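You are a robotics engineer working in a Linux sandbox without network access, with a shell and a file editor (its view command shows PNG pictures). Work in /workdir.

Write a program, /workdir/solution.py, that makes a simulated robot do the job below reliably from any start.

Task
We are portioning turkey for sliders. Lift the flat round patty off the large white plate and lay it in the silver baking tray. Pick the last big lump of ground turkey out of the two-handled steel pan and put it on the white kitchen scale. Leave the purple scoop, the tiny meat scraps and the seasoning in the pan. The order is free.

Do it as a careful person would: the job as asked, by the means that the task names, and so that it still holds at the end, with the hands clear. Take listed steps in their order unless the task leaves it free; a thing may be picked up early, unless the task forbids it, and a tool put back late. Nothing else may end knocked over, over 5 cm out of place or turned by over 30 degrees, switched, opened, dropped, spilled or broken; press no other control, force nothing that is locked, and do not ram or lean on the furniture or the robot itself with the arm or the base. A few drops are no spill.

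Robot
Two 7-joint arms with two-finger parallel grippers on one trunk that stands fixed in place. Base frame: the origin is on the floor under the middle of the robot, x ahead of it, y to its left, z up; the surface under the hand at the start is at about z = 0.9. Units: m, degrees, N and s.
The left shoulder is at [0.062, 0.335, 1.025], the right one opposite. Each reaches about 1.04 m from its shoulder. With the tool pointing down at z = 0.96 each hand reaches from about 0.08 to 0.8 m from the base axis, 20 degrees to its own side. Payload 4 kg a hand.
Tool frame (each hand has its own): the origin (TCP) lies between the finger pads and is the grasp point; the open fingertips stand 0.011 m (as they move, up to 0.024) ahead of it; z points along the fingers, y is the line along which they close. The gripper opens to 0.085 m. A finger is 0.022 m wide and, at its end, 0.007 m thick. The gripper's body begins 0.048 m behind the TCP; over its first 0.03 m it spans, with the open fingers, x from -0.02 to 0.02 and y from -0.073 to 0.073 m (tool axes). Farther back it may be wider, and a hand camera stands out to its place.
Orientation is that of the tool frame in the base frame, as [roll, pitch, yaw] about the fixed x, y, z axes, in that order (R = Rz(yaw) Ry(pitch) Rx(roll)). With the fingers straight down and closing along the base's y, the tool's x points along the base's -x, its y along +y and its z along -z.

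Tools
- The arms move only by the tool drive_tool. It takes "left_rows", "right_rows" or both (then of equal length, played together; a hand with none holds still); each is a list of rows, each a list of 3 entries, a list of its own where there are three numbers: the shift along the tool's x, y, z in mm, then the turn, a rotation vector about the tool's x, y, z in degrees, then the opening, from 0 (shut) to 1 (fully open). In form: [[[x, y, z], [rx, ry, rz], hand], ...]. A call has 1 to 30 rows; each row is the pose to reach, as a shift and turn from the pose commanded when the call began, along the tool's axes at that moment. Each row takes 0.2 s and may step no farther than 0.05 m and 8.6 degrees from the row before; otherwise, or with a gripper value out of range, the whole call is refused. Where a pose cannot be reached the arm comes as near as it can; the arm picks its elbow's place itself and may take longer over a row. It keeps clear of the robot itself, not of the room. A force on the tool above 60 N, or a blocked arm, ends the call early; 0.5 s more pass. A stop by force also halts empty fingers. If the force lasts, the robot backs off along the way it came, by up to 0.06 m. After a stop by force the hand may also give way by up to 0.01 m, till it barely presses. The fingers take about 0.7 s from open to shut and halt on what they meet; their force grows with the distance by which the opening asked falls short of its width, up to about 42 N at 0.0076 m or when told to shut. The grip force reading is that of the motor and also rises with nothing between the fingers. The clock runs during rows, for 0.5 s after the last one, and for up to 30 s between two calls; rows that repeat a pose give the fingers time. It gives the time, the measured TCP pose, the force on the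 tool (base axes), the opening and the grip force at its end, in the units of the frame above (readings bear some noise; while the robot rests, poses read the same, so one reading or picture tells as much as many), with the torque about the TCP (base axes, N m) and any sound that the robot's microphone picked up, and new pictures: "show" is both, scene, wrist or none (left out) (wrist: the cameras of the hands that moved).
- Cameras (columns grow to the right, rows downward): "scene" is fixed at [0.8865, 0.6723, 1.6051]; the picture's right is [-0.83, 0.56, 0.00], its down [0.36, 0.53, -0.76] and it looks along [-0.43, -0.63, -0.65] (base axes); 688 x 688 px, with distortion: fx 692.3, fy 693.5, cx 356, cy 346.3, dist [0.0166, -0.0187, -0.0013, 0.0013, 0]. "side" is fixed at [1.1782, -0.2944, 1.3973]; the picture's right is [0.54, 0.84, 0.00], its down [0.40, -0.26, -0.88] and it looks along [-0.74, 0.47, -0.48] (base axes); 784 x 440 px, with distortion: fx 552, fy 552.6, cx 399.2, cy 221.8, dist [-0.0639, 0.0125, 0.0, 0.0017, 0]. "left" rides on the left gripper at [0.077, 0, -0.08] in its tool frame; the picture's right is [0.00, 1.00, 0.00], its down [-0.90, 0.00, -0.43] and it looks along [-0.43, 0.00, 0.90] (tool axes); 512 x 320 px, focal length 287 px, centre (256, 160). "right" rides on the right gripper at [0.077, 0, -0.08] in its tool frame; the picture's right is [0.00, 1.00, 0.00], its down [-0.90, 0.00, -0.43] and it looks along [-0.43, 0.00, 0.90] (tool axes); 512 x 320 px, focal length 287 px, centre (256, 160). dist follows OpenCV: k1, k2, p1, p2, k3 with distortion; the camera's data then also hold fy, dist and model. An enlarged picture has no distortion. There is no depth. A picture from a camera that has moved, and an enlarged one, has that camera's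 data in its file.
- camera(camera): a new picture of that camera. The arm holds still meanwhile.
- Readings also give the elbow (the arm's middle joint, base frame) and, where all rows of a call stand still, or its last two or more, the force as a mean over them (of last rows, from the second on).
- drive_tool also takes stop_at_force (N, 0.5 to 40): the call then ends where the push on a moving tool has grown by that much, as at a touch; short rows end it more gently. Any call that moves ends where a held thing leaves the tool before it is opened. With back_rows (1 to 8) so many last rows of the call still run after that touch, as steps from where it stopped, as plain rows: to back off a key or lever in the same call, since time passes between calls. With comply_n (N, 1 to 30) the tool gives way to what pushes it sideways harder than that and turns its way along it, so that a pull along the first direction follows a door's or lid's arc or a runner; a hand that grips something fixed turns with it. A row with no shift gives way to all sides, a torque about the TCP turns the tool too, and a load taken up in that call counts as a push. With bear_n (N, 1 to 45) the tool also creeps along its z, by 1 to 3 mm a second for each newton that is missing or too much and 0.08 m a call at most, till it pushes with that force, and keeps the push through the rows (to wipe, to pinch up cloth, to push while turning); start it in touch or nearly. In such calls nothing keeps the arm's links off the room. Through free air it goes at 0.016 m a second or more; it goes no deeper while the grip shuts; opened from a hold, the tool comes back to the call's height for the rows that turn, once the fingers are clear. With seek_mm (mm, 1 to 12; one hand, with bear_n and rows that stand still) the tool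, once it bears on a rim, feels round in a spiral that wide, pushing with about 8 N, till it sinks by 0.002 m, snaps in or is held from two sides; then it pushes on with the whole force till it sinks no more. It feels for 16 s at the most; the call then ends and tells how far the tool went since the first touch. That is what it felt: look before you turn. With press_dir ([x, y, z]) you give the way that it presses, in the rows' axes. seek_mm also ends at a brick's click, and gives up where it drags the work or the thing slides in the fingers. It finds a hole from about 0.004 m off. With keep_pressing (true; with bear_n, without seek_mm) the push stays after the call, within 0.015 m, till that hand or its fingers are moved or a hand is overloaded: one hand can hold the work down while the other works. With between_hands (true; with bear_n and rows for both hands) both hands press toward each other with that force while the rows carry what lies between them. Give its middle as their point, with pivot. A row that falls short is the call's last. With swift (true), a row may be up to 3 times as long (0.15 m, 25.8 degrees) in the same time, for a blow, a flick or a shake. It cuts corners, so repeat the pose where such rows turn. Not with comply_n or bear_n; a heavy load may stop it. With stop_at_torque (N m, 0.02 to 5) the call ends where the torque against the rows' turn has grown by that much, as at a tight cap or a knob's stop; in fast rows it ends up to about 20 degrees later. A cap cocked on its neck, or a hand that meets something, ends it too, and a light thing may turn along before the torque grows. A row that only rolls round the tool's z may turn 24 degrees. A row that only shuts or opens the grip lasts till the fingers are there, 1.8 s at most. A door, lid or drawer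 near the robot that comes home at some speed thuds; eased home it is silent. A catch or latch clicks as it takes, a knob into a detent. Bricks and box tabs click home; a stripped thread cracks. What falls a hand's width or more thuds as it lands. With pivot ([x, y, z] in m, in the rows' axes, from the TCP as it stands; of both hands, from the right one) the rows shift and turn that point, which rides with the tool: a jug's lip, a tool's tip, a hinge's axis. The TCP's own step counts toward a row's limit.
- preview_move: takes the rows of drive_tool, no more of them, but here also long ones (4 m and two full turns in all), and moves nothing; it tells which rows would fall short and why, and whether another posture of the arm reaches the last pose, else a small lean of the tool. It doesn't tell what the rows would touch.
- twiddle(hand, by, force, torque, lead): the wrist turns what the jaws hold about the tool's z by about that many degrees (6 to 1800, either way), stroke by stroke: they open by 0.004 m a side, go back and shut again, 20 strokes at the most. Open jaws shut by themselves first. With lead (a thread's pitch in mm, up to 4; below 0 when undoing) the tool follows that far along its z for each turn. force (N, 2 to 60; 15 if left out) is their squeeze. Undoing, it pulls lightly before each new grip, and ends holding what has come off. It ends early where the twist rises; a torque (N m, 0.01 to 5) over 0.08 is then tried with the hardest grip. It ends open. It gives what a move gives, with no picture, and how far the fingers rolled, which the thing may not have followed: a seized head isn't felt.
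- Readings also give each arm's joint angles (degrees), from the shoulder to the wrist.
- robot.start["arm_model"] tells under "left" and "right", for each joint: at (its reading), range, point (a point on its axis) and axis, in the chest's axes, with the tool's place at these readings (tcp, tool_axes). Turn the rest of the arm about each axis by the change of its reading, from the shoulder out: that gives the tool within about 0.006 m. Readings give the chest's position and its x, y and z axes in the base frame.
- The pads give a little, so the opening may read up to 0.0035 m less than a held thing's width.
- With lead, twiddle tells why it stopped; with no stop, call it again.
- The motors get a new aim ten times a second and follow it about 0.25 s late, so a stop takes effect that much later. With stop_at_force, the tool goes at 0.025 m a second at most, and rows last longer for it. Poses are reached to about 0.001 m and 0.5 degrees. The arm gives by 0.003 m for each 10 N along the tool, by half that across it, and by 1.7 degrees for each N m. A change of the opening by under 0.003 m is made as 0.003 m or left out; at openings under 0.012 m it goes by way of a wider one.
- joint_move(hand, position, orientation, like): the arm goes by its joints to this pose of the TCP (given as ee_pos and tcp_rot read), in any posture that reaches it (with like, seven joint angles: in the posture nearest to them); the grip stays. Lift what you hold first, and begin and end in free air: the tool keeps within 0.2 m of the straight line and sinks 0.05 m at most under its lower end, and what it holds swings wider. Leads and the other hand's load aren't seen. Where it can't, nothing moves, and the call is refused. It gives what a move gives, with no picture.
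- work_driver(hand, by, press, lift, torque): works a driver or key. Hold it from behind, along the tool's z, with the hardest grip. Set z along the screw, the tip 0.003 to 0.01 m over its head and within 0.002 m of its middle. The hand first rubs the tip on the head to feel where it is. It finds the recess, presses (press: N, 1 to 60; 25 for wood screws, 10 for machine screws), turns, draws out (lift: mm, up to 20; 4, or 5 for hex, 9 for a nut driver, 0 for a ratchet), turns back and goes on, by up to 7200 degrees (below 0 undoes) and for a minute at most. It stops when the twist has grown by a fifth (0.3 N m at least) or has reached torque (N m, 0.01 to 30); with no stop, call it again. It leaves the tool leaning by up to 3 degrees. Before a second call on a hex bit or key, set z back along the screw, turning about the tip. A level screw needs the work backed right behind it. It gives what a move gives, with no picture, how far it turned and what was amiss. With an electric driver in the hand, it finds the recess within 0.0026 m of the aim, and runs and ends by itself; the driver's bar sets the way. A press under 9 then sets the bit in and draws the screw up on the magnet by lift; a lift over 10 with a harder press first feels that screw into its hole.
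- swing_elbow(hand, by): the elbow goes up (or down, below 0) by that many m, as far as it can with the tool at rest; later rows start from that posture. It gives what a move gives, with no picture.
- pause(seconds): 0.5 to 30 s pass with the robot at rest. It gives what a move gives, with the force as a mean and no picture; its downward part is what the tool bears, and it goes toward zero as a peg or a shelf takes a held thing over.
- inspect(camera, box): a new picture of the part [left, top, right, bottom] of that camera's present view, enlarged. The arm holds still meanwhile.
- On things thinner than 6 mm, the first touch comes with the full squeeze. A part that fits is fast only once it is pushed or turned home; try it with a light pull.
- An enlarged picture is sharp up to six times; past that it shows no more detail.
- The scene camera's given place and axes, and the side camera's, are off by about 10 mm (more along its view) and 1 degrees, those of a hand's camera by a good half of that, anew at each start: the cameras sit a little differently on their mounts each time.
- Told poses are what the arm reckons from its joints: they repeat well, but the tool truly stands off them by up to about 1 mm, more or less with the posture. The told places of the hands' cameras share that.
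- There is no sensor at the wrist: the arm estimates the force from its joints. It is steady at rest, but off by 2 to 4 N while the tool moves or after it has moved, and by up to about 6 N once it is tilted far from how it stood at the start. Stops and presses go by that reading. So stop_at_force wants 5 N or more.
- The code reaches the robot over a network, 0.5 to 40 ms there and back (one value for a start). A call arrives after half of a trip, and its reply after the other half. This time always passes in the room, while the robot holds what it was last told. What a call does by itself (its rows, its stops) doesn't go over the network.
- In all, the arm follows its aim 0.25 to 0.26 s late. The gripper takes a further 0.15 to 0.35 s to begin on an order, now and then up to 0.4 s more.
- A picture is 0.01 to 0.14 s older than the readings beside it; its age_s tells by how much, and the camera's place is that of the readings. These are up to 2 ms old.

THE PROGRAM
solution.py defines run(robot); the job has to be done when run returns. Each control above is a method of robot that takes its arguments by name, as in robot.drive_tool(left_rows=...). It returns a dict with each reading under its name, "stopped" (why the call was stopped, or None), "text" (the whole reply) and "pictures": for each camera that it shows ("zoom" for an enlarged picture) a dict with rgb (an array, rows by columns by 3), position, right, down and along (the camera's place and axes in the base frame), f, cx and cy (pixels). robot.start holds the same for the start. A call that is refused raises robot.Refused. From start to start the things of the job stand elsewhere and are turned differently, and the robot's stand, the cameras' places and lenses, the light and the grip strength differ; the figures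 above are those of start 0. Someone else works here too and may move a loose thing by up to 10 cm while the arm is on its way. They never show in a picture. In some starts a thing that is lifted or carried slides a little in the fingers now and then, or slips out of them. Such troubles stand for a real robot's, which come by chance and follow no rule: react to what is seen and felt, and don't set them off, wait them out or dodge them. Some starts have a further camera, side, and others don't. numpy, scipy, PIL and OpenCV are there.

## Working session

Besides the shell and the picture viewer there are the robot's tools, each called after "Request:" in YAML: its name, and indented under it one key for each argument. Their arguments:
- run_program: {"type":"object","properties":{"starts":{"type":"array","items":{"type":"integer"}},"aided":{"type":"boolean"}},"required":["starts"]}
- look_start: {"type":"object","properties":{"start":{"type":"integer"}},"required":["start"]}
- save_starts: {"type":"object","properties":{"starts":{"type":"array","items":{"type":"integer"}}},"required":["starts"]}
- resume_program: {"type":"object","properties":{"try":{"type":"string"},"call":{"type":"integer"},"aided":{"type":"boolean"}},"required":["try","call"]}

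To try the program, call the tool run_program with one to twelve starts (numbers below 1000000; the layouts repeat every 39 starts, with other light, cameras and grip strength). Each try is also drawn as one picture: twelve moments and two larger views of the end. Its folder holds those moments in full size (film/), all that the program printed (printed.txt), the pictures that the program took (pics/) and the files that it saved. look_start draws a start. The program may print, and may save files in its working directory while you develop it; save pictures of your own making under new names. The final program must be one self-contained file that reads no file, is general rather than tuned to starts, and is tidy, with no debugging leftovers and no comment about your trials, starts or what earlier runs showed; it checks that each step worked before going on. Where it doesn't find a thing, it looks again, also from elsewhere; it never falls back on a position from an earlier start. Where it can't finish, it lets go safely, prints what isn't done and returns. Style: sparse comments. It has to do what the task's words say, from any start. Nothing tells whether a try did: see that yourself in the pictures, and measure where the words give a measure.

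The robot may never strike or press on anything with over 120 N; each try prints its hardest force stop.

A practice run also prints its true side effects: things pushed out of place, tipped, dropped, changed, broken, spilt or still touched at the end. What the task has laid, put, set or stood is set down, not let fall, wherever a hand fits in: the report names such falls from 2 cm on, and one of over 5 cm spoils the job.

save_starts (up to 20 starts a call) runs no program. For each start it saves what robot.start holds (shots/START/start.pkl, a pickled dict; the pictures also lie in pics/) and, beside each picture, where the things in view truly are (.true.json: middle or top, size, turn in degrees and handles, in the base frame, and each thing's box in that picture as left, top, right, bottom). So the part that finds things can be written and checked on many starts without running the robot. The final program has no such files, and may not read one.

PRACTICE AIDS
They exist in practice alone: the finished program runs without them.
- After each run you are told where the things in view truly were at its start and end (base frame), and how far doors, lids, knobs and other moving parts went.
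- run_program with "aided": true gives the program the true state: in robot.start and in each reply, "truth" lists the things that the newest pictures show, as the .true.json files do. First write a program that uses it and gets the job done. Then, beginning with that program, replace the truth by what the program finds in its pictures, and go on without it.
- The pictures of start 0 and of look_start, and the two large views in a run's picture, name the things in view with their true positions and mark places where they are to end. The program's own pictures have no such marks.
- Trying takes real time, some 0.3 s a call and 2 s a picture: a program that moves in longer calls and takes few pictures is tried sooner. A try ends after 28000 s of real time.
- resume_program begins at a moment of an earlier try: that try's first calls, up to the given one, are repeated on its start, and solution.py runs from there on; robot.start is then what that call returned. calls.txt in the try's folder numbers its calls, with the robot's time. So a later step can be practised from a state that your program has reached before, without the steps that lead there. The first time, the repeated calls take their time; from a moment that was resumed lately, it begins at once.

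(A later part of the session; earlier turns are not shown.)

```bash
cd /workdir; cat > tab.py <<'E'
import json,glob,pickle,os
seen={}
for s in sorted(int(x) for x in os.listdir('shots')):
    T={}
    for f in glob.glob(f'shots/{s}/pics/*.true.json'):
        for t in json.load(open(f))['things']:
            T[t['name']]=t
            if s==4 or s==9: seen.setdefault((s,t['name'],str(t.get('centre'))),t)
    d=pickle.load(open(f'shots/{s}/start.pkl','rb'))
    def c(n):
        t=T.get(n)
        if not t: return None
        return (t.get('centre') or t.get('top'))[:2], t.get('yaw') if 'yaw' in t else t.get('top_z')
    if s>20: print(s,'pat',c('turkey patty'),'lump',c('ground turkey lump'),'tray',c('baking tray'),'sc',c('kitchen scale'),len(d['pictures']))
for k,t in seen.items():
    if k[0]==4 and k[1] in('bamboo chopping board', 'steel mixing pan', 'ground turkey scrap', 'parsley leaf','onion bit'): print(t)
E
python tab.py
cat > sheet.py <<'E'
import sys,cv2,numpy as np
cam=sys.argv[1]; ss=[int(x) for x in sys.argv[3:]]; n=int(sys.argv[2])
ims=[]
for s in ss:
    im=cv2.imread(f'shots/{s}/pics/000_{cam}.png')
    w=1600//n; h=w if cam=='scene' else int(w*0.625)
    sc=min(w/im.shape[1],h/im.shape[0]); im=cv2.resize(im,None,fx=sc,fy=sc,interpolation=cv2.INTER_AREA)
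    o=np.zeros((h,w,3),np.uint8); o[:im.shape[0],:im.shape[1]]=im[:h,:w]
    cv2.putText(o,str(s),(5,22),0,0.8,(0,255,0),2); ims.append(o)
while len(ims)%n: ims.append(ims[0]*0)
cv2.imwrite('/tmp/sheet.png',np.vstack([np.hstack(ims[i:i+n]) for i in range(0,len(ims),n)]))
E
python sheet.py scene 4 1 2 3 4 5 6 7 8 9 10 11 12 13 17 19 21
```

```text
21 pat ([0.745, -0.152], 0.926) lump ([0.833, 0.147], 0.958) tray ([0.461, 0.167], -91.0) sc ([0.43, -0.18], 0.0) 4
22 pat ([0.695, -0.102], 0.926) lump ([0.783, 0.197], 0.958) tray ([0.386, 0.251], 90.0) sc ([0.38, -0.13], 0.0) 4
23 pat ([0.645, -0.152], 0.926) lump ([0.733, 0.147], 0.958) tray ([0.301, 0.254], 95.0) sc ([0.33, -0.18], 0.0) 4
24 pat ([0.645, -0.102], 0.926) lump ([0.733, 0.197], 0.958) tray ([0.304, 0.225], -93.0) sc ([0.33, -0.13], 0.0) 4
25 pat ([0.745, -0.152], 0.926) lump ([0.833, 0.148], 0.958) tray ([0.42, 0.209], -100.0) sc ([0.43, -0.18], 0.0) 4
26 pat ([0.745, -0.152], 0.926) lump ([0.833, 0.147], 0.958) tray ([0.436, 0.318], 90.0) sc ([0.43, -0.18], 0.0) 4
27 pat ([0.645, -0.152], 0.926) lump ([0.733, 0.147], 0.958) tray ([0.357, 0.244], -90.0) sc ([0.33, -0.18], 0.0) 4
28 pat ([0.695, -0.102], 0.926) lump ([0.783, 0.197], 0.958) tray ([0.35, 0.384], 95.0) sc ([0.38, -0.13], 0.0) 4
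29 pat ([0.645, -0.152], 0.926) lump ([0.733, 0.147], 0.958) tray ([0.315, 0.214], -79.0) sc ([0.33, -0.18], 0.0) 4
30 pat ([0.695, -0.102], 0.926) lump ([0.783, 0.197], 0.958) tray ([0.371, 0.277], 105.0) sc ([0.38, -0.13], 0.0) 4
31 pat ([0.695, -0.152], 0.926) lump ([0.783, 0.147], 0.958) tray ([0.374, 0.228], -85.0) sc ([0.38, -0.18], 0.0) 4
32 pat ([0.695, -0.152], 0.926) lump ([0.783, 0.147], 0.958) tray ([0.372, 0.302], 89.0) sc ([0.38, -0.18], 0.0) 4
33 pat ([0.695, -0.102], 0.926) lump ([0.783, 0.197], 0.958) tray ([0.365, 0.259], 97.0) sc ([0.38, -0.13], 0.0) 4
34 pat ([0.695, -0.152], 0.926) lump ([0.783, 0.148], 0.958) tray ([0.392, 0.2], 85.0) sc ([0.38, -0.18], 0.0) 4
35 pat ([0.745, -0.202], 0.926) lump ([0.833, 0.098], 0.958) tray ([0.424, 0.131], -96.0) sc ([0.43, -0.23], 0.0) 4
36 pat ([0.695, -0.152], 0.926) lump ([0.783, 0.147], 0.958) tray ([0.4, 0.213], 87.0) sc ([0.38, -0.18], 0.0) 4
37 pat ([0.695, -0.152], 0.926) lump ([0.783, 0.147], 0.958) tray ([0.39, 0.239], 86.0) sc ([0.38, -0.18], 0.0) 4
38 pat ([0.695, -0.102], 0.926) lump ([0.783, 0.197], 0.958) tray ([0.375, 0.26], 79.0) sc ([0.38, -0.13], 0.0) 4
{'name': 'ground turkey scrap', 'centre': [0.665, 0.206, 0.935], 'corners': [[0.675, 0.204, 0.933], [0.666, 0.219, 0.933], [0.651, 0.205, 0.942], [0.66, 0.194, 0.93]], 'top_z': 0.945, 'box': [460, 322, 483, 350]}
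{'name': 'ground turkey scrap', 'centre': [0.694, 0.213, 0.923], 'corners': [[0.701, 0.217, 0.925], [0.691, 0.22, 0.923], [0.685, 0.212, 0.925], [0.695, 0.208, 0.924]], 'top_z': 0.928, 'box': [465, 353, 477, 368]}
{'name': 'steel mixing pan', 'centre': [0.751, 0.15, 0.969], 'size': [0.308, 0.371, 0.106], 'yaw': -90.0, 'tilt': 0, 'foot_top_z': [0.916, 1.022], 'handles': [[0.926, 0.068, 1.016], [0.577, 0.237, 1.018]], 'box': [225, 238, 555, 456]}
{'name': 'parsley leaf', 'centre': [0.722, 0.074, 0.92], 'size': [0.009, 0.009, 0.001], 'yaw': -90.0, 'tilt': 0, 'foot_top_z': [0.92, 0.921], 'box': [349, 348, 355, 353]}
{'name': 'parsley leaf', 'centre': [0.732, 0.237, 0.92], 'size': [0.012, 0.014, 0.001], 'yaw': -90.0, 'tilt': 0, 'foot_top_z': [0.92, 0.921], 'box': [479, 386, 488, 393]}
{'name': 'bamboo chopping board', 'centre': [0.756, 0.171, 0.908], 'size': [0.43, 0.31, 0.016], 'yaw': -90.0, 'tilt': 0, 'foot_top_z': [0.9, 0.916], 'box': [173, 335, 625, 456]}
{'name': 'parsley leaf', 'centre': [0.809, 0.156, 0.92], 'size': [0.008, 0.013, 0.001], 'yaw': -90.0, 'tilt': 0, 'foot_top_z': [0.92, 0.921]}
```

View /tmp/sheet.png

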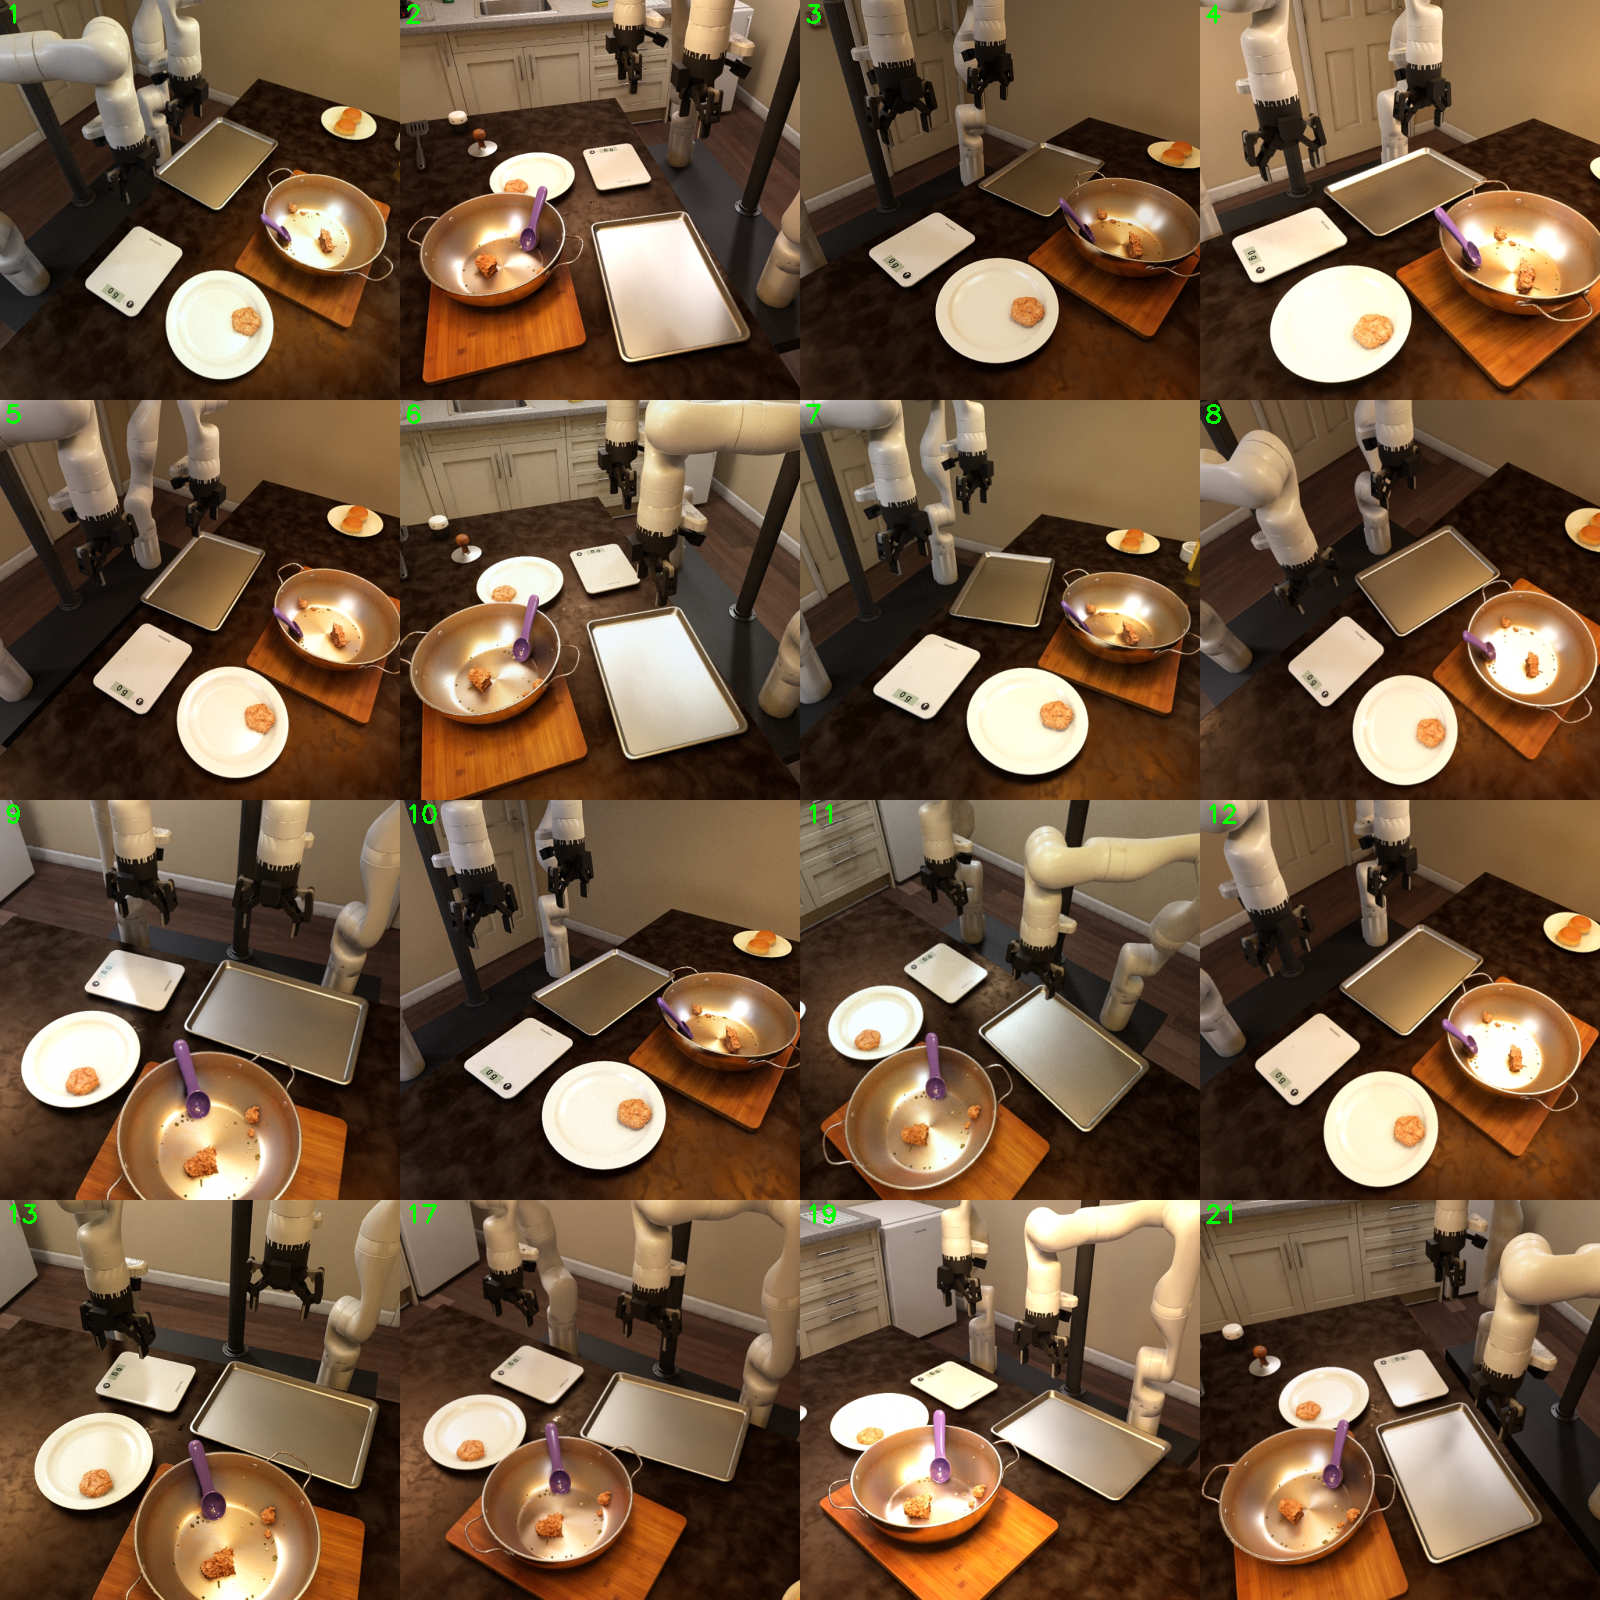

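```bash
cd /workdir; cat > lib0.py <<'E'
import numpy as np, cv2, pickle
from scipy.spatial.transform import Rotation as Rot
DOWN=np.diag([-1.,1,-1])
SH={'left':np.array([0.062,0.335,1.025]),'right':np.array([0.062,-0.335,1.025])}
def rz(a): return Rot.from_euler('z',a,degrees=True).as_matrix()
def lean(az,t):
    a=np.radians(az); return Rot.from_rotvec(np.radians(t)*np.array([np.sin(a),-np.cos(a),0])).as_matrix()
def ori(yaw,az=0,t=0): return lean(az,t)@rz(yaw)@DOWN
class B:
    def __init__(s,robot):
        s.r=robot; s.last=robot.start; s.op={h:min(1,robot.start[h+'_grip_width']/0.085) for h in SH}
    def pose(s,h): return np.array(s.last[h+'_ee_pos']),Rot.from_euler('xyz',s.last[h+'_tcp_rot'],degrees=True).as_matrix()
    def rows(s,h,p,R,op,step,n=None):
        p0,R0=s.pose(h); R=R0 if R is None else R
        d=R0.T@(np.array(p)-p0); rv=Rot.from_matrix(R0.T@R).as_rotvec(degrees=True)
        n=n or max(1,int(np.ceil(max(np.linalg.norm(d)/step,np.linalg.norm(rv)/7))))
        return [[(d*1000*k/n).tolist(),(rv*k/n).tolist(),float(op)] for k in range(1,n+1)]
    def go(s,h,p,R=None,op=None,step=0.035,**kw):
        if op is not None: s.op[h]=op
        s.last=s.r.drive_tool(**{h+'_rows':s.rows(h,p,R,s.op[h],step)},**kw)
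        p1,R1=s.pose(h)
        print('go',h,np.round(p,4),'err',np.round((p1-p)*1000,1),s.last['stopped'],'F',s.last[h+'_ft_force'],'w',s.last[h+'_grip_width'],s.last[h+'_grip_force'],'t',s.last['time_s'])
        return s.last
    def grip(s,h,w,n=1,**kw):
        s.op[h]=w/0.085
        s.last=s.r.drive_tool(**{h+'_rows':[[[0,0,0],[0,0,0],min(1.,float(s.op[h]))]]*n},**kw)
        print('grip',round(w,4),'w',s.last[h+'_grip_width'],'gf',s.last[h+'_grip_force'],'F',s.last[h+'_ft_force'],s.last['stopped'],'t',s.last['time_s'])
        return s.last
def truth(r,n):
    t=r['truth']; t=t['things'] if isinstance(t,dict) else t
    for x in t:
        if x['name']==n: return x
def proj(pic,P):
    d=np.array(P)-pic['position']; z=d@pic['along']
    return np.array([pic['cx']+pic['f']*(d@pic['right'])/z,pic['cy']+pic['f']*(d@pic['down'])/z])
E
cat lib0.py > solution.py; cat >> solution.py <<'E'
def run(robot):
    b=B(robot)
    pat=np.array(truth(robot.start,'turkey patty')['centre']); lump=np.array(truth(robot.start,'ground turkey lump')['centre'])
    def zoom(h,P,s=45):
        pic=b.last['pictures'][h]; u,v=proj(pic,P)
        z=robot.inspect(camera=h,box=[int(u-s),int(v-s),int(u+s),int(v+s)])
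        print({k:(v if k!='rgb' else v.shape) for k,v in z['pictures']['zoom'].items()})
        return z
    r=b.go('right',[0.62,-0.12,1.12],ori(0),show='wrist'); print(r['text']); print(r.keys())
    z=zoom('right',pat); print(z['text']); print(z.keys())
    b.go('right',[0.70,-0.10,1.02],ori(0,15,5),show='wrist'); zoom('right',pat,70)
    b.go('right',[0.5,-0.3,1.15],ori(0))
    b.go('left',[0.68,0.2,1.17],ori(0,0,5),show='wrist'); zoom('left',lump)
    b.go('left',[0.78,0.2,1.07],ori(0,0,22),show='both'); zoom('left',lump,70)
    for t in (10,14,18,22):
        for yaw in (-60,0,30,120):
            r=robot.preview_move(left_rows=b.rows('left',lump,ori(yaw,-10,t),1,1,n=1))
            print(t,yaw,r['text'][:300])
    print(r.keys())
E
```

```text
(no output)
```

Request:
run_program:
  starts: [0]
  aided: true

```text
start 0: the program ran to its end; ended at 11 s after 25 calls; force stops 0; side effects: none; picture: runs/003_start0/film.png
truly, at the start (base frame, m): turkey patty middle [0.745, -0.102, 0.915]; baking tray middle [0.441, 0.227, 0.909], turned -89.0 degrees; ground turkey lump middle [0.833, 0.197, 0.936]; kitchen scale pan top [0.43, -0.112, 0.918], turned 0.0 degrees; kitchen scale tare button middle [0.485, -0.216, 0.919], slid to -0.0 (shut 0.0, open 0.002); kitchen scale middle [0.43, -0.13, 0.909], turned 0.0 degrees; white patty plate middle [0.69, -0.134, 0.912], turned -90.0 degrees; purple portion scoop middle [0.704, 0.127, 0.984], turned 45.0 degrees
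truly, at the end (base frame, m): turkey patty middle [0.745, -0.102, 0.915]; baking tray middle [0.441, 0.227, 0.909], turned -89.0 degrees; ground turkey lump middle [0.833, 0.197, 0.936]; kitchen scale pan top [0.43, -0.112, 0.918], turned 0.0 degrees; steel mixing pan middle [0.801, 0.2, 0.969], turned -90.0 degrees; purple portion scoop middle [0.704, 0.127, 0.984], turned 45.0 degrees; onion bit middle [0.742, 0.216, 0.921], turned -90.0 degrees; ground turkey scrap middle [0.715, 0.256, 0.935]; parsley leaf middle [0.732, 0.231, 0.92], turned -90.0 degrees; ground turkey scrap middle [0.744, 0.263, 0.923]; onion bit middle [0.77, 0.27, 0.921], turned -90.0 degrees; bamboo chopping board middle [0.806, 0.221, 0.908], turned -90.0 degrees; parsley leaf middle [0.762, 0.131, 0.92], turned -90.0 degrees; parsley leaf middle [0.772, 0.124, 0.92], turned -90.0 degrees; parsley leaf middle [0.859, 0.206, 0.92], turned -90.0 degrees; parsley leaf middle [0.754, 0.277, 0.92], turned -90.0 degrees
truly, parts that move: kitchen scale tare button slides from 0 (shut) to 2 (open) mm: -0 at the start, -0 to -0 on the way, -0 at the end
ure reaches the last pose from here; it does with the tool turned by [-4.0, -14.0, 0.0] degrees about the base axes)
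10 0 left hand would fall short: row 1 (row 1: joint 4 at its end (1 is at the shoulder); short by 0.048 m and 4.0 degrees; no clear posture reaches the last pose from here; it does with the tool turned by [0.0, -15.0, 0.0] degrees about the base axes)
10 30 left hand would fall short: row 1 (row 1: joint 4 at its end (1 is at the shoulder); short by 0.048 m and 11.0 degrees; no clear posture reaches the last pose from here; it does with the tool turned by [-4.0, -15.0, 0.0] degrees about the base axes)
10 120 left hand would fall short: row 1 (row 1: joint 4 at its end (1 is at the shoulder); short by 0.061 m and 51.0 degrees; no clear posture reaches the last pose from here; it does with the tool turned by [-4.0, -15.0, 0.0] degrees about the base axes)
14 -60 left hand would fall short: row 1 (row 1: joint 7 at its end (1 is at the shoulder); short by 0.088 m and 36.0 degrees; no clear posture reaches the last pose from here; it does with the tool turned by [7.0, -13.0, 2.0] degrees about the base axes)
14 0 left hand would fall short: row 1 (row 1: joint 4 at its end (1 is at the shoulder); short by 0.008 m and 1.0 degrees; no clear posture reaches the last pose from here; it does with the tool turned by [0.0, -15.0, 1.0] degrees about the base axes)
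14 30 left hand would fall short: row 1 (row 1: joint 4 at its end (1 is at the shoulder); short by 0.009 m and 2.0 degrees; no clear posture reaches the last pose from here; it does with the tool turned by [7.0, -13.0, 2.0] degrees about the base axes)
14 120 left hand would fall short: row 1 (row 1: joint 4 at its end (1 is at the shoulder); short by 0.004 m and 3.0 degrees; no clear posture reaches the last pose from here; it does with the tool turned by [7.0, -13.0, 2.0] degrees about the base axes)
18 -60 left hand would fall short: row 1 (row 1: joint 7 at its end (1 is at the shoulder); short by 0.082 m and 34.0 degrees; another posture of the arm reaches the last pose)
18 0 every row is in reach
18 30 every row is in reach
18 120 every row is in reach
22 -60 left hand would fall short: row 1 (row 1: joint 7 at its end (1 is at the shoulder); short by 0.075 m and 30.0 degrees; another posture of the arm reaches the last pose)
22 0 every row is in reach
22 30 every row is in reach
22 120 every row is in reach
dict_keys(['stopped', 'text', 'every row is in reach', 'truth', 'pictures'])
```

```bash
cd /workdir; ls runs/003_start0 runs/003_start0/*/; head -c 3800 runs/003_start0/printed.txt; head -5 runs/003_start0/calls.txt | cut -c1-300
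```

```text
runs/003_start0:
calls.txt
film
film.png
pics
printed.txt
solution.py

runs/003_start0/film/:
00_0s.png
01_0s.png
02_6s.png
03_6s.png
04_6s.png
05_6s.png
06_10s.png
07_10s.png
08_10s.png
09_10s.png
10_11s.png
11_11s.png

runs/003_start0/pics/:
000_left.json
000_left.png
000_right.json
000_right.png
000_scene.json
000_scene.png
000_side.json
000_side.png
001_right.json
001_right.png
002_zoom.json
002_zoom.png
003_right.json
003_right.png
004_zoom.json
004_zoom.png
007_left.json
007_left.png
008_zoom.json
008_zoom.png
009_left.json
009_left.png
009_scene.json
009_scene.png
010_zoom.json
010_zoom.png
go right [ 0.62 -0.12  1.12] err [-1.   0.1 -0.5] None F [0.6, 1.1, 0.2] w 0.0851 0.1 t 1.9
time_s: 1.9
left_ee_pos: [0.3364, 0.1683, 1.1717]
left_tcp_rot: [-180.0, 0.1, -180.0]
left_ft_force: [-0.4, 0.4, 0.0]
left_moment: [0.01, -0.06, 0.04]
left_grip_width: 0.0851
left_grip_force: 0.0
left_joint angles: [21.6, 1.3, -8.8, 82.2, 0.2, 96.5, 149.7]
left_elbow: [0.0701, 0.3319, 1.4449]
right_ee_pos: [0.619, -0.1199, 1.1195]
right_tcp_rot: [179.8, -0.2, 179.9]
right_ft_force: [0.6, 1.1, 0.2]
right_moment: [-0.23, -0.05, 0.03]
right_grip_width: 0.0851
right_grip_force: 0.1
right_joint angles: [15.5, 48.1, -26.8, 21.4, 21.0, 112.4, 154.0]
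right_elbow: [0.3622, -0.2521, 1.3081]
right joints allow a turn about the tool's z of: [340.0, -20.0]
chest position: [-0.0001, -0.0001, 1.0248]
chest axes: [[1.0, 0.0, 0.0001], [0.0, 1.0, 0.0], [-0.0001, 0.0, 1.0]]
dict_keys(['stopped', 'text', 'time_s', 'left_ee_pos', 'left_tcp_rot', 'left_ft_force', 'left_moment', 'left_grip_width', 'left_grip_force', 'left_joint angles', 'left_elbow', 'right_ee_pos', 'right_tcp_rot', 'right_ft_force', 'right_moment', 'right_grip_width', 'right_grip_force', 'right_joint angles', 'right_elbow', "right joints allow a turn about the tool's z of", 'chest position', 'chest axes', 'truth', 'pictures'])
{'position': array([ 0.5436, -0.1193,  1.2   ]), 'right': array([0.0029, 1.    , 0.0017]), 'down': array([ 0.904 , -0.0034,  0.4276]), 'along': array([ 4.276e-01,  3.000e-04, -9.040e-01]), 'f': 1021.8, 'cx': 206.2, 'cy': -17.8, 'age_s': 0.018, 'rgb': (320, 512, 3)}
3.56 times; it has an f, cx and cy of its own
dict_keys(['stopped', 'text', '3.56 times; it has an f, cx and cy of its own', 'truth', 'pictures'])
go right [ 0.7  -0.1   1.02] err [ 0.3 -0.6  0.6] None F [0.9, -0.1, -1.7] w 0.0851 0.0 t 3.4
{'position': array([ 0.6184, -0.1013,  1.0929]), 'right': array([0.0015, 0.9998, 0.0169]), 'down': array([ 0.8624, -0.0099,  0.5061]), 'along': array([ 0.5062,  0.0139, -0.8623]), 'f': 656.9, 'cx': 267.4, 'cy': 102.9, 'age_s': 0.019, 'rgb': (320, 512, 3)}
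go right [ 0.5  -0.3   1.15] err [ 0.7  0.  -0.3] None F [1.8, 1.6, -1.2] w 0.0851 0.0 t 5.7
go left [0.68 0.2  1.17] err [-35.8  -2.9   0.1] None F [-0.1, 1.3, 1.5] w 0.0851 0.1 t 8.6
{'position': array([0.561 , 0.1968, 1.2426]), 'right': array([ 3.8e-03,  1.0e+00, -9.0e-04]), 'down': array([ 0.8646, -0.0028,  0.5025]), 'along': array([ 0.5025, -0.0027, -0.8646]), 'f': 1021.8, 'cx': 252.4, 'cy': -46.2, 'age_s': 0.013, 'rgb': (320, 512, 3)}
go left [0.78 0.2  1.07] err [-0.2  0.6  0. ] None F [1.9, 1.8, 1.4] w 0.0851 0.1 t 10.3
{'position': array([0.6787, 0.1997, 1.1136]), 'right': array([-2.0e-04,  1.0e+00, -1.6e-03]), 'down': array([0.6762, 0.0014, 0.7367]), 'along': array([ 0.7367, -0.001 , -0.6762]), 'f': 656.9, 'cx': 265.1, 'cy': 235.4, 'age_s': 0.02, 'rgb': (320, 512, 3)}
10 -60 left hand would fall short: row 1 (row 1: joint 7 at its end (1 is at the shoulder); short by 0.096 m and 40.0 degrees; no clear posture reaches the last pose from here; it does with the tool turned by [-4.0, -14.0, 0.0] degrees about the base axes)
10 0 left hand would fall short: row 1 (row 1: joint 4 at its end (1 is at the shoulder); short by 0.048 m and 4.0 degrees; no clear posture reaches the last pose from here; it does with the tool turned by [0.0, -15.0, 0.0] degrees about the base axes)
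10 30 left hand would fall short: row 1 (row 1: joint 4 at its end (1 is at the shoulder); short by 0.048 m and 11.0 degrees; no clear posture reaches the last pose from here; it does with the tool turned by [-4.0, -15.0, 0.0] degrees about the base axes)
10 120 left hand would fall short: row 1 (row 1: joint 4 at its end (1 is at the shoulder); short by 0.061 m and 51.0 degrees; no clear posture reaches the last pose from here; it does with the tool 1 1.9 s drive_tool
2 1.9 s inspect
3 3.4 s drive_tool
4 3.4 s inspect
5 5.7 s drive_tool
```

```bash
cd /workdir; cat > mont.py <<'E'
import sys,cv2,numpy as np,os
n=int(sys.argv[1]); W=int(sys.argv[2]); ims=[]
for f in sys.argv[3:]:
    im=cv2.imread(f); w=W; h=int(w*0.625)
    sc=min(w/im.shape[1],h/im.shape[0]); im=cv2.resize(im,None,fx=sc,fy=sc,interpolation=cv2.INTER_AREA)
    o=np.zeros((h,w,3),np.uint8); o[:min(h,im.shape[0]),:min(w,im.shape[1])]=im[:h,:w]
    p=f.split('/'); lab=(p[1].split('_')[-1]+' ' if len(p)>2 else '')+os.path.basename(f)[:-4]
    cv2.putText(o,lab,(4,14),0,0.45,(0,255,0),1); ims.append(o)
while len(ims)%n: ims.append(ims[0]*0)
cv2.imwrite('/tmp/m.png',np.vstack([np.hstack(ims[i:i+n]) for i in range(0,len(ims),n)]))
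E
P=runs/003_start0/pics; python mont.py 3 512 $P/001_right.png $P/002_zoom.png $P/003_right.png $P/004_zoom.png $P/007_left.png $P/008_zoom.png $P/009_left.png $P/010_zoom.png $P/009_scene.png
```

```text
(no output)
```

View /tmp/m.png

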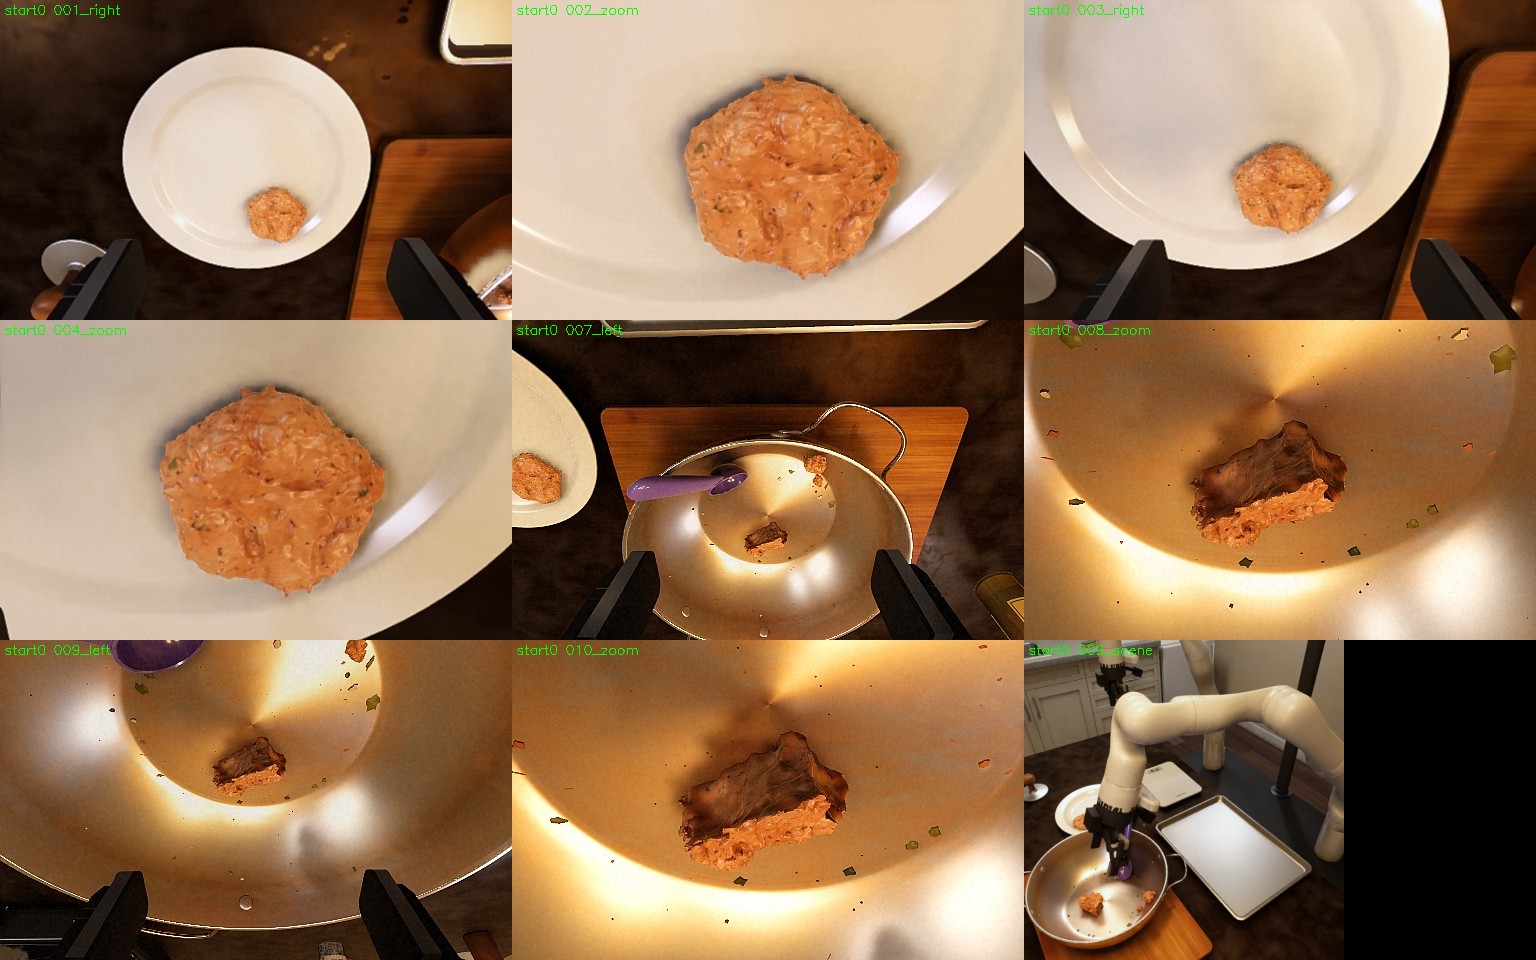

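```bash
cd /workdir; cat lib0.py > solution.py; cat >> solution.py <<'E'
def run(robot):
    b=B(robot)
    pat=np.array(truth(robot.start,'turkey patty')['centre']); pl=np.array(truth(robot.start,'white patty plate')['centre'])
    tray=np.array(truth(robot.start,'baking tray')['centre'])
    def tp(r):
        t=truth(r,'turkey patty')
        if t: print('    ',t['centre'],t['corners'],t['top_z'])
    az=np.degrees(np.arctan2(*(pat-pl)[1::-1]))
    R=ori(az,az,4)
    b.go('left',[0.35,0.6,1.17],ori(20))
    b.go('right',[pat[0]-0.02,pat[1],1.0],R)
    tp(b.go('right',[pat[0],pat[1],0.935],R,show='wrist'))
    b.go('right',[pat[0],pat[1],0.91],R,step=0.004,stop_at_force=6)
    p,_=b.pose('right'); print('touch',p)
    b.go('right',[pat[0],pat[1],p[2]+0.010],R)
    for w in np.arange(0.079,0.054,-0.003):
        tp(b.grip('right',w,2,show='wrist'))
    tp(b.go('right',[pat[0]-0.02,pat[1],0.98],R,step=0.01,show='both'))
    tp(b.go('right',[tray[0],tray[1]-0.05,0.98],R,step=0.02,show='both'))
    tp(b.go('right',[tray[0],tray[1]-0.05,0.93],R,step=0.01,show='both'))
    tp(b.grip('right',0.085,2,show='wrist'))
    tp(b.go('right',[tray[0],tray[1]-0.05,1.05],R,step=0.02,show='both'))
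E
```

```text
(no output)
```

Request:
run_program:
  starts: [2]
  aided: true

```text
start 2: the program ran to its end; ended at 32 s after 19 calls; force stops 0; side effects: none; picture: runs/004_start2/film.png
truly, at the start (base frame, m): turkey patty middle [0.695, -0.102, 0.915]; baking tray middle [0.4, 0.311, 0.909], turned -94.0 degrees; ground turkey lump middle [0.783, 0.197, 0.936]; kitchen scale pan top [0.38, -0.112, 0.918], turned 0.0 degrees; kitchen scale middle [0.38, -0.13, 0.909], turned 0.0 degrees; kitchen scale tare button middle [0.435, -0.216, 0.919], slid to -0.0 (shut 0.0, open 0.002); white patty plate middle [0.64, -0.134, 0.912], turned -90.0 degrees; purple portion scoop middle [0.654, 0.127, 0.984], turned 45.0 degrees
truly, at the end (base frame, m): turkey patty middle [0.691, -0.101, 0.915]; baking tray middle [0.4, 0.311, 0.909], turned -94.0 degrees; ground turkey lump middle [0.783, 0.197, 0.936]; kitchen scale pan top [0.38, -0.112, 0.918], turned 0.0 degrees; ground turkey scrap middle [0.665, 0.256, 0.935]; purple portion scoop middle [0.654, 0.127, 0.984], turned 45.0 degrees; ground turkey scrap middle [0.694, 0.263, 0.923]; steel mixing pan middle [0.751, 0.2, 0.969], turned -90.0 degrees; bamboo chopping board middle [0.756, 0.221, 0.908], turned -90.0 degrees; kitchen scale middle [0.38, -0.13, 0.909], turned 0.0 degrees; slider bun middle [0.68, 0.725, 0.922]
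truly, parts that move: kitchen scale tare button slides from 0 (shut) to 2 (open) mm: -0 at the start, -0 to -0 on the way, -0 at the end
 -0.102, 0.915] [[0.727, -0.092, 0.914], [0.687, -0.068, 0.916], [0.66, -0.106, 0.916], [0.704, -0.132, 0.909]] 0.926
grip 0.073 w 0.0733 gf 0.0 F [-0.3, -0.5, 1.4] None t 13.6
     [0.695, -0.102, 0.915] [[0.727, -0.092, 0.914], [0.687, -0.068, 0.916], [0.66, -0.106, 0.916], [0.704, -0.132, 0.909]] 0.926
grip 0.07 w 0.0703 gf 0.0 F [-0.3, -0.5, 1.4] None t 14.5
     [0.695, -0.102, 0.915] [[0.727, -0.092, 0.914], [0.687, -0.068, 0.916], [0.66, -0.106, 0.916], [0.704, -0.132, 0.909]] 0.926
grip 0.067 w 0.0672 gf 0.0 F [-0.3, -0.3, 1.4] None t 15.4
     [0.695, -0.102, 0.915] [[0.727, -0.092, 0.914], [0.687, -0.068, 0.916], [0.66, -0.106, 0.916], [0.704, -0.132, 0.909]] 0.926
grip 0.064 w 0.0645 gf 0.2 F [-0.2, -0.7, 1.4] None t 16.3
     [0.695, -0.102, 0.915] [[0.727, -0.092, 0.914], [0.687, -0.069, 0.915], [0.66, -0.106, 0.916], [0.704, -0.132, 0.908]] 0.926
grip 0.061 w 0.0605 gf 0.6 F [-0.4, -0.5, 1.6] None t 17.6
     [0.695, -0.102, 0.915] [[0.728, -0.099, 0.916], [0.702, -0.071, 0.917], [0.66, -0.101, 0.911], [0.686, -0.135, 0.915]] 0.926
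grip 0.058 w 0.0575 gf 0.8 F [0.8, 0.2, 2.0] None t 18.9
     [0.695, -0.102, 0.915] [[0.728, -0.099, 0.916], [0.702, -0.071, 0.916], [0.66, -0.095, 0.916], [0.686, -0.134, 0.915]] 0.926
grip 0.055 w 0.0548 gf 1.4 F [0.4, 0.1, 2.3] None t 20.2
     [0.695, -0.102, 0.915] [[0.725, -0.112, 0.913], [0.702, -0.071, 0.916], [0.66, -0.095, 0.916], [0.685, -0.134, 0.915]] 0.926
go right [ 0.675 -0.102  0.98 ] err [0.2 0.  0.4] None F [0.4, -0.5, 1.2] w 0.0544 0.0 t 21.9
     [0.691, -0.101, 0.915] [[0.725, -0.1, 0.915], [0.7, -0.07, 0.916], [0.656, -0.098, 0.911], [0.681, -0.133, 0.916]] 0.925
go right [0.4   0.261 0.98 ] err [-1.3 -1.4  1.9] None F [1.8, -0.6, 1.8] w 0.0548 0.0 t 27.1
     [0.691, -0.101, 0.915] [[0.725, -0.1, 0.915], [0.7, -0.07, 0.916], [0.656, -0.098, 0.911], [0.681, -0.133, 0.916]] 0.925
go right [0.4   0.261 0.93 ] err [-1.1 -0.4 -1.1] None F [0.8, 1.0, 1.5] w 0.0548 0.1 t 28.8
     [0.691, -0.101, 0.915] [[0.725, -0.1, 0.915], [0.7, -0.07, 0.916], [0.656, -0.098, 0.911], [0.681, -0.133, 0.916]] 0.925
grip 0.085 w 0.0853 gf 0.1 F [1.1, 1.0, 0.4] None t 30.3
     [0.691, -0.101, 0.915] [[0.725, -0.1, 0.915], [0.7, -0.07, 0.916], [0.656, -0.098, 0.911], [0.681, -0.133, 0.916]] 0.925
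go right [0.4   0.261 1.05 ] err [ -0.4  -0.3 -13.6] None F [1.3, 1.0, 1.6] w 0.0853 0.0 t 32.3
     [0.691, -0.101, 0.915] [[0.725, -0.1, 0.915], [0.7, -0.07, 0.916], [0.656, -0.098, 0.911], [0.681, -0.133, 0.916]] 0.925
```

```bash
cd /workdir; head -12 runs/004_start2/printed.txt; ls runs/004_start2/pics | grep png | tr '\n' ' '; P=runs/004_start2/pics; python mont.py 3 512 $P/003_right.png $P/006_right.png $P/011_right.png $P/012_right.png $P/014_right.png $P/015_right.png
```

```text
go left [0.35 0.6  1.17] err [ 0.  -0.7  1.2] None F [-0.1, 0.4, 0.8] w 0.0853 0.1 t 3.8
go right [ 0.675 -0.102  1.   ] err [ 0.6 -0.6 -0.4] None F [-1.2, 0.9, 1.8] w 0.0853 0.0 t 6.6
go right [ 0.695 -0.102  0.935] err [0.  1.2 0.8] None F [0.0, 2.1, 3.2] w 0.0853 0.1 t 7.5
     [0.695, -0.102, 0.915] [[0.727, -0.092, 0.914], [0.687, -0.068, 0.916], [0.661, -0.106, 0.916], [0.704, -0.132, 0.909]] 0.926
go right [ 0.695 -0.102  0.91 ] err [-0.4 -0.7  8.5] stopped in row 7 (right hand): the force on the tool changed by as much as was asked; the commanded pose now lies on the row's line, as far along as the tool got F [0.8, 0.4, 1.0] w 0.0853 0.1 t 9.7
touch [ 0.6946 -0.1027  0.9185]
go right [ 0.695  -0.102   0.9285] err [-0.1  0.3 -0.1] None F [0.8, 2.4, 0.7] w 0.0853 0.1 t 10.4
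grip 0.079 w 0.0792 gf 0.0 F [-0.4, -0.3, 1.3] None t 11.7
     [0.695, -0.102, 0.915] [[0.727, -0.092, 0.914], [0.687, -0.068, 0.916], [0.66, -0.106, 0.916], [0.704, -0.132, 0.909]] 0.926
grip 0.076 w 0.0764 gf 0.0 F [-0.4, -0.5, 1.6] None t 12.7
     [0.695, -0.102, 0.915] [[0.727, -0.092, 0.914], [0.687, -0.068, 0.916], [0.66, -0.106, 0.916], [0.704, -0.132, 0.909]] 0.926
grip 0.073 w 0.0733 gf 0.0 F [-0.3, -0.5, 1.4] None t 13.6
000_left.png 000_right.png 000_scene.png 000_side.png 004_right.png 007_right.png 009_right.png 010_right.png 011_right.png 012_right.png 013_right.png 014_right.png 016_right.png 017_right.png 018_right.png 018_scene.png 019_right.png 019_scene.png 020_right.png 020_scene.png 021_right.png 022_right.png 022_scene.png [ WARN:0@0.014] global loadsave.cpp:275 findDecoder imread_('runs/004_start2/pics/003_right.png'): can't open/read file: check file path/integrity
Traceback (most recent call last):
  File "/workdir/mont.py", line 5, in <module>
    sc=min(w/im.shape[1],h/im.shape[0]); im=cv2.resize(im,None,fx=sc,fy=sc,interpolation=cv2.INTER_AREA)
             ^^^^^^^^
AttributeError: 'NoneType' object has no attribute 'shape'
```

View /tmp/m.png

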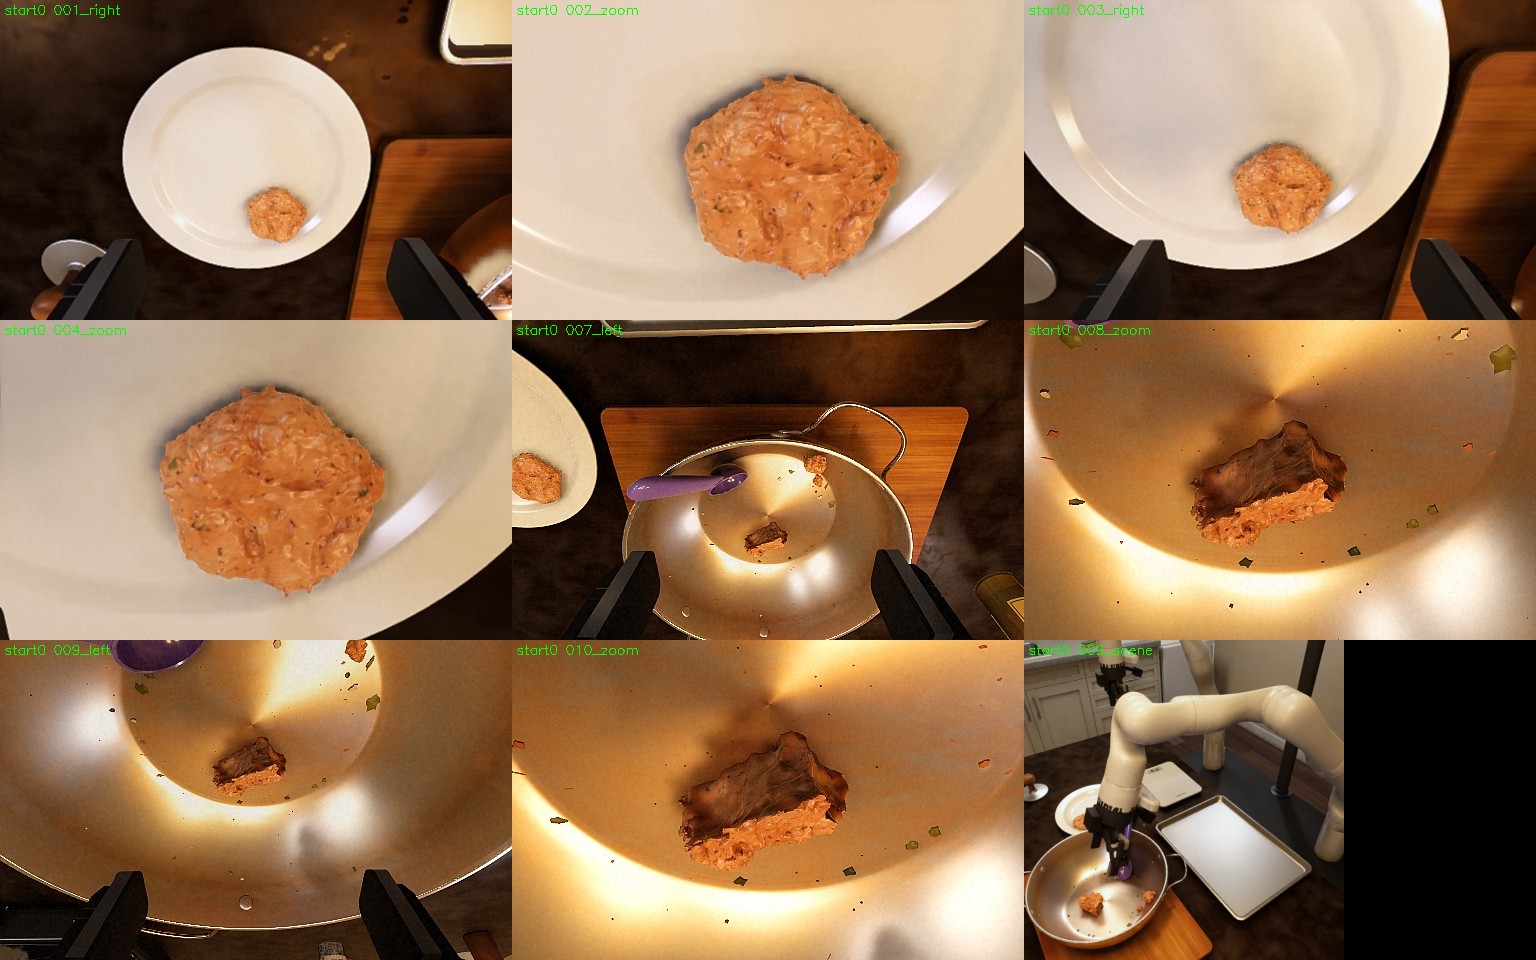

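```bash
cd /workdir; P=runs/004_start2/pics; python mont.py 3 512 $P/004_right.png $P/012_right.png $P/017_right.png $P/018_right.png $P/019_right.png $P/020_right.png
```

```text
(no output)
```

View /tmp/m.png

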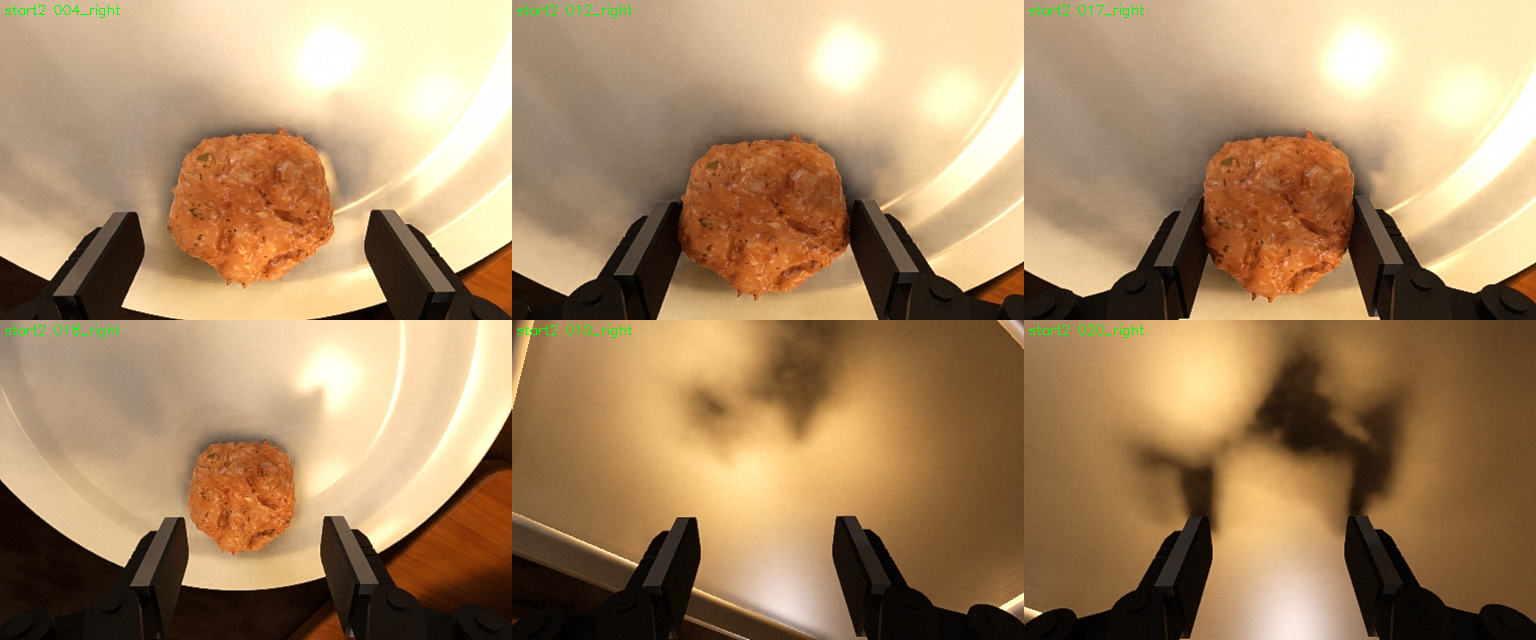

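```bash
cd /workdir; cat lib0.py > solution.py; cat >> solution.py <<'E'
def run(robot):
    b=B(robot)
    pat=np.array(truth(robot.start,'turkey patty')['centre']); pl=np.array(truth(robot.start,'white patty plate')['centre'])
    tray=np.array(truth(robot.start,'baking tray')['centre'])
    def tp(r):
        t=truth(r,'turkey patty')
        if t: print('    ',t['centre'],t['top_z'])
    az=np.degrees(np.arctan2(*(pat-pl)[1::-1]))
    R=ori(az,az,4)
    b.go('left',[0.35,0.6,1.17],ori(20))
    b.go('right',[pat[0]-0.02,pat[1],1.0],R)
    b.go('right',[pat[0],pat[1],0.935],R)
    b.go('right',[pat[0],pat[1],0.91],R,step=0.004,stop_at_force=6)
    p,_=b.pose('right'); print('touch',p)
    b.go('right',[pat[0],pat[1],p[2]+0.010],R)
    for w in np.arange(0.064,0.034,-0.0031):
        r=b.grip('right',w,2)
        if r['right_grip_force']>3: break
    for i in range(3):
        r=robot.pause(seconds=1); print(r['right_grip_force'],r['right_grip_width'])
    tp(b.grip('right',w,1,show='wrist'))
    tp(b.go('right',[pat[0],pat[1],0.94],R,step=0.004,show='wrist'))
    tp(b.go('right',[pat[0]-0.02,pat[1],0.98],R,step=0.01,show='both'))
    tp(b.go('right',[tray[0],tray[1]-0.05,0.98],R,step=0.02,show='both'))
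    tp(b.go('right',[tray[0],tray[1]-0.05,0.93],R,step=0.01,show='wrist'))
    tp(b.grip('right',0.085,2,show='wrist'))
    tp(b.go('right',[tray[0],tray[1]-0.05,1.0],R,step=0.02,show='both'))
E
```

```text
(no output)
```

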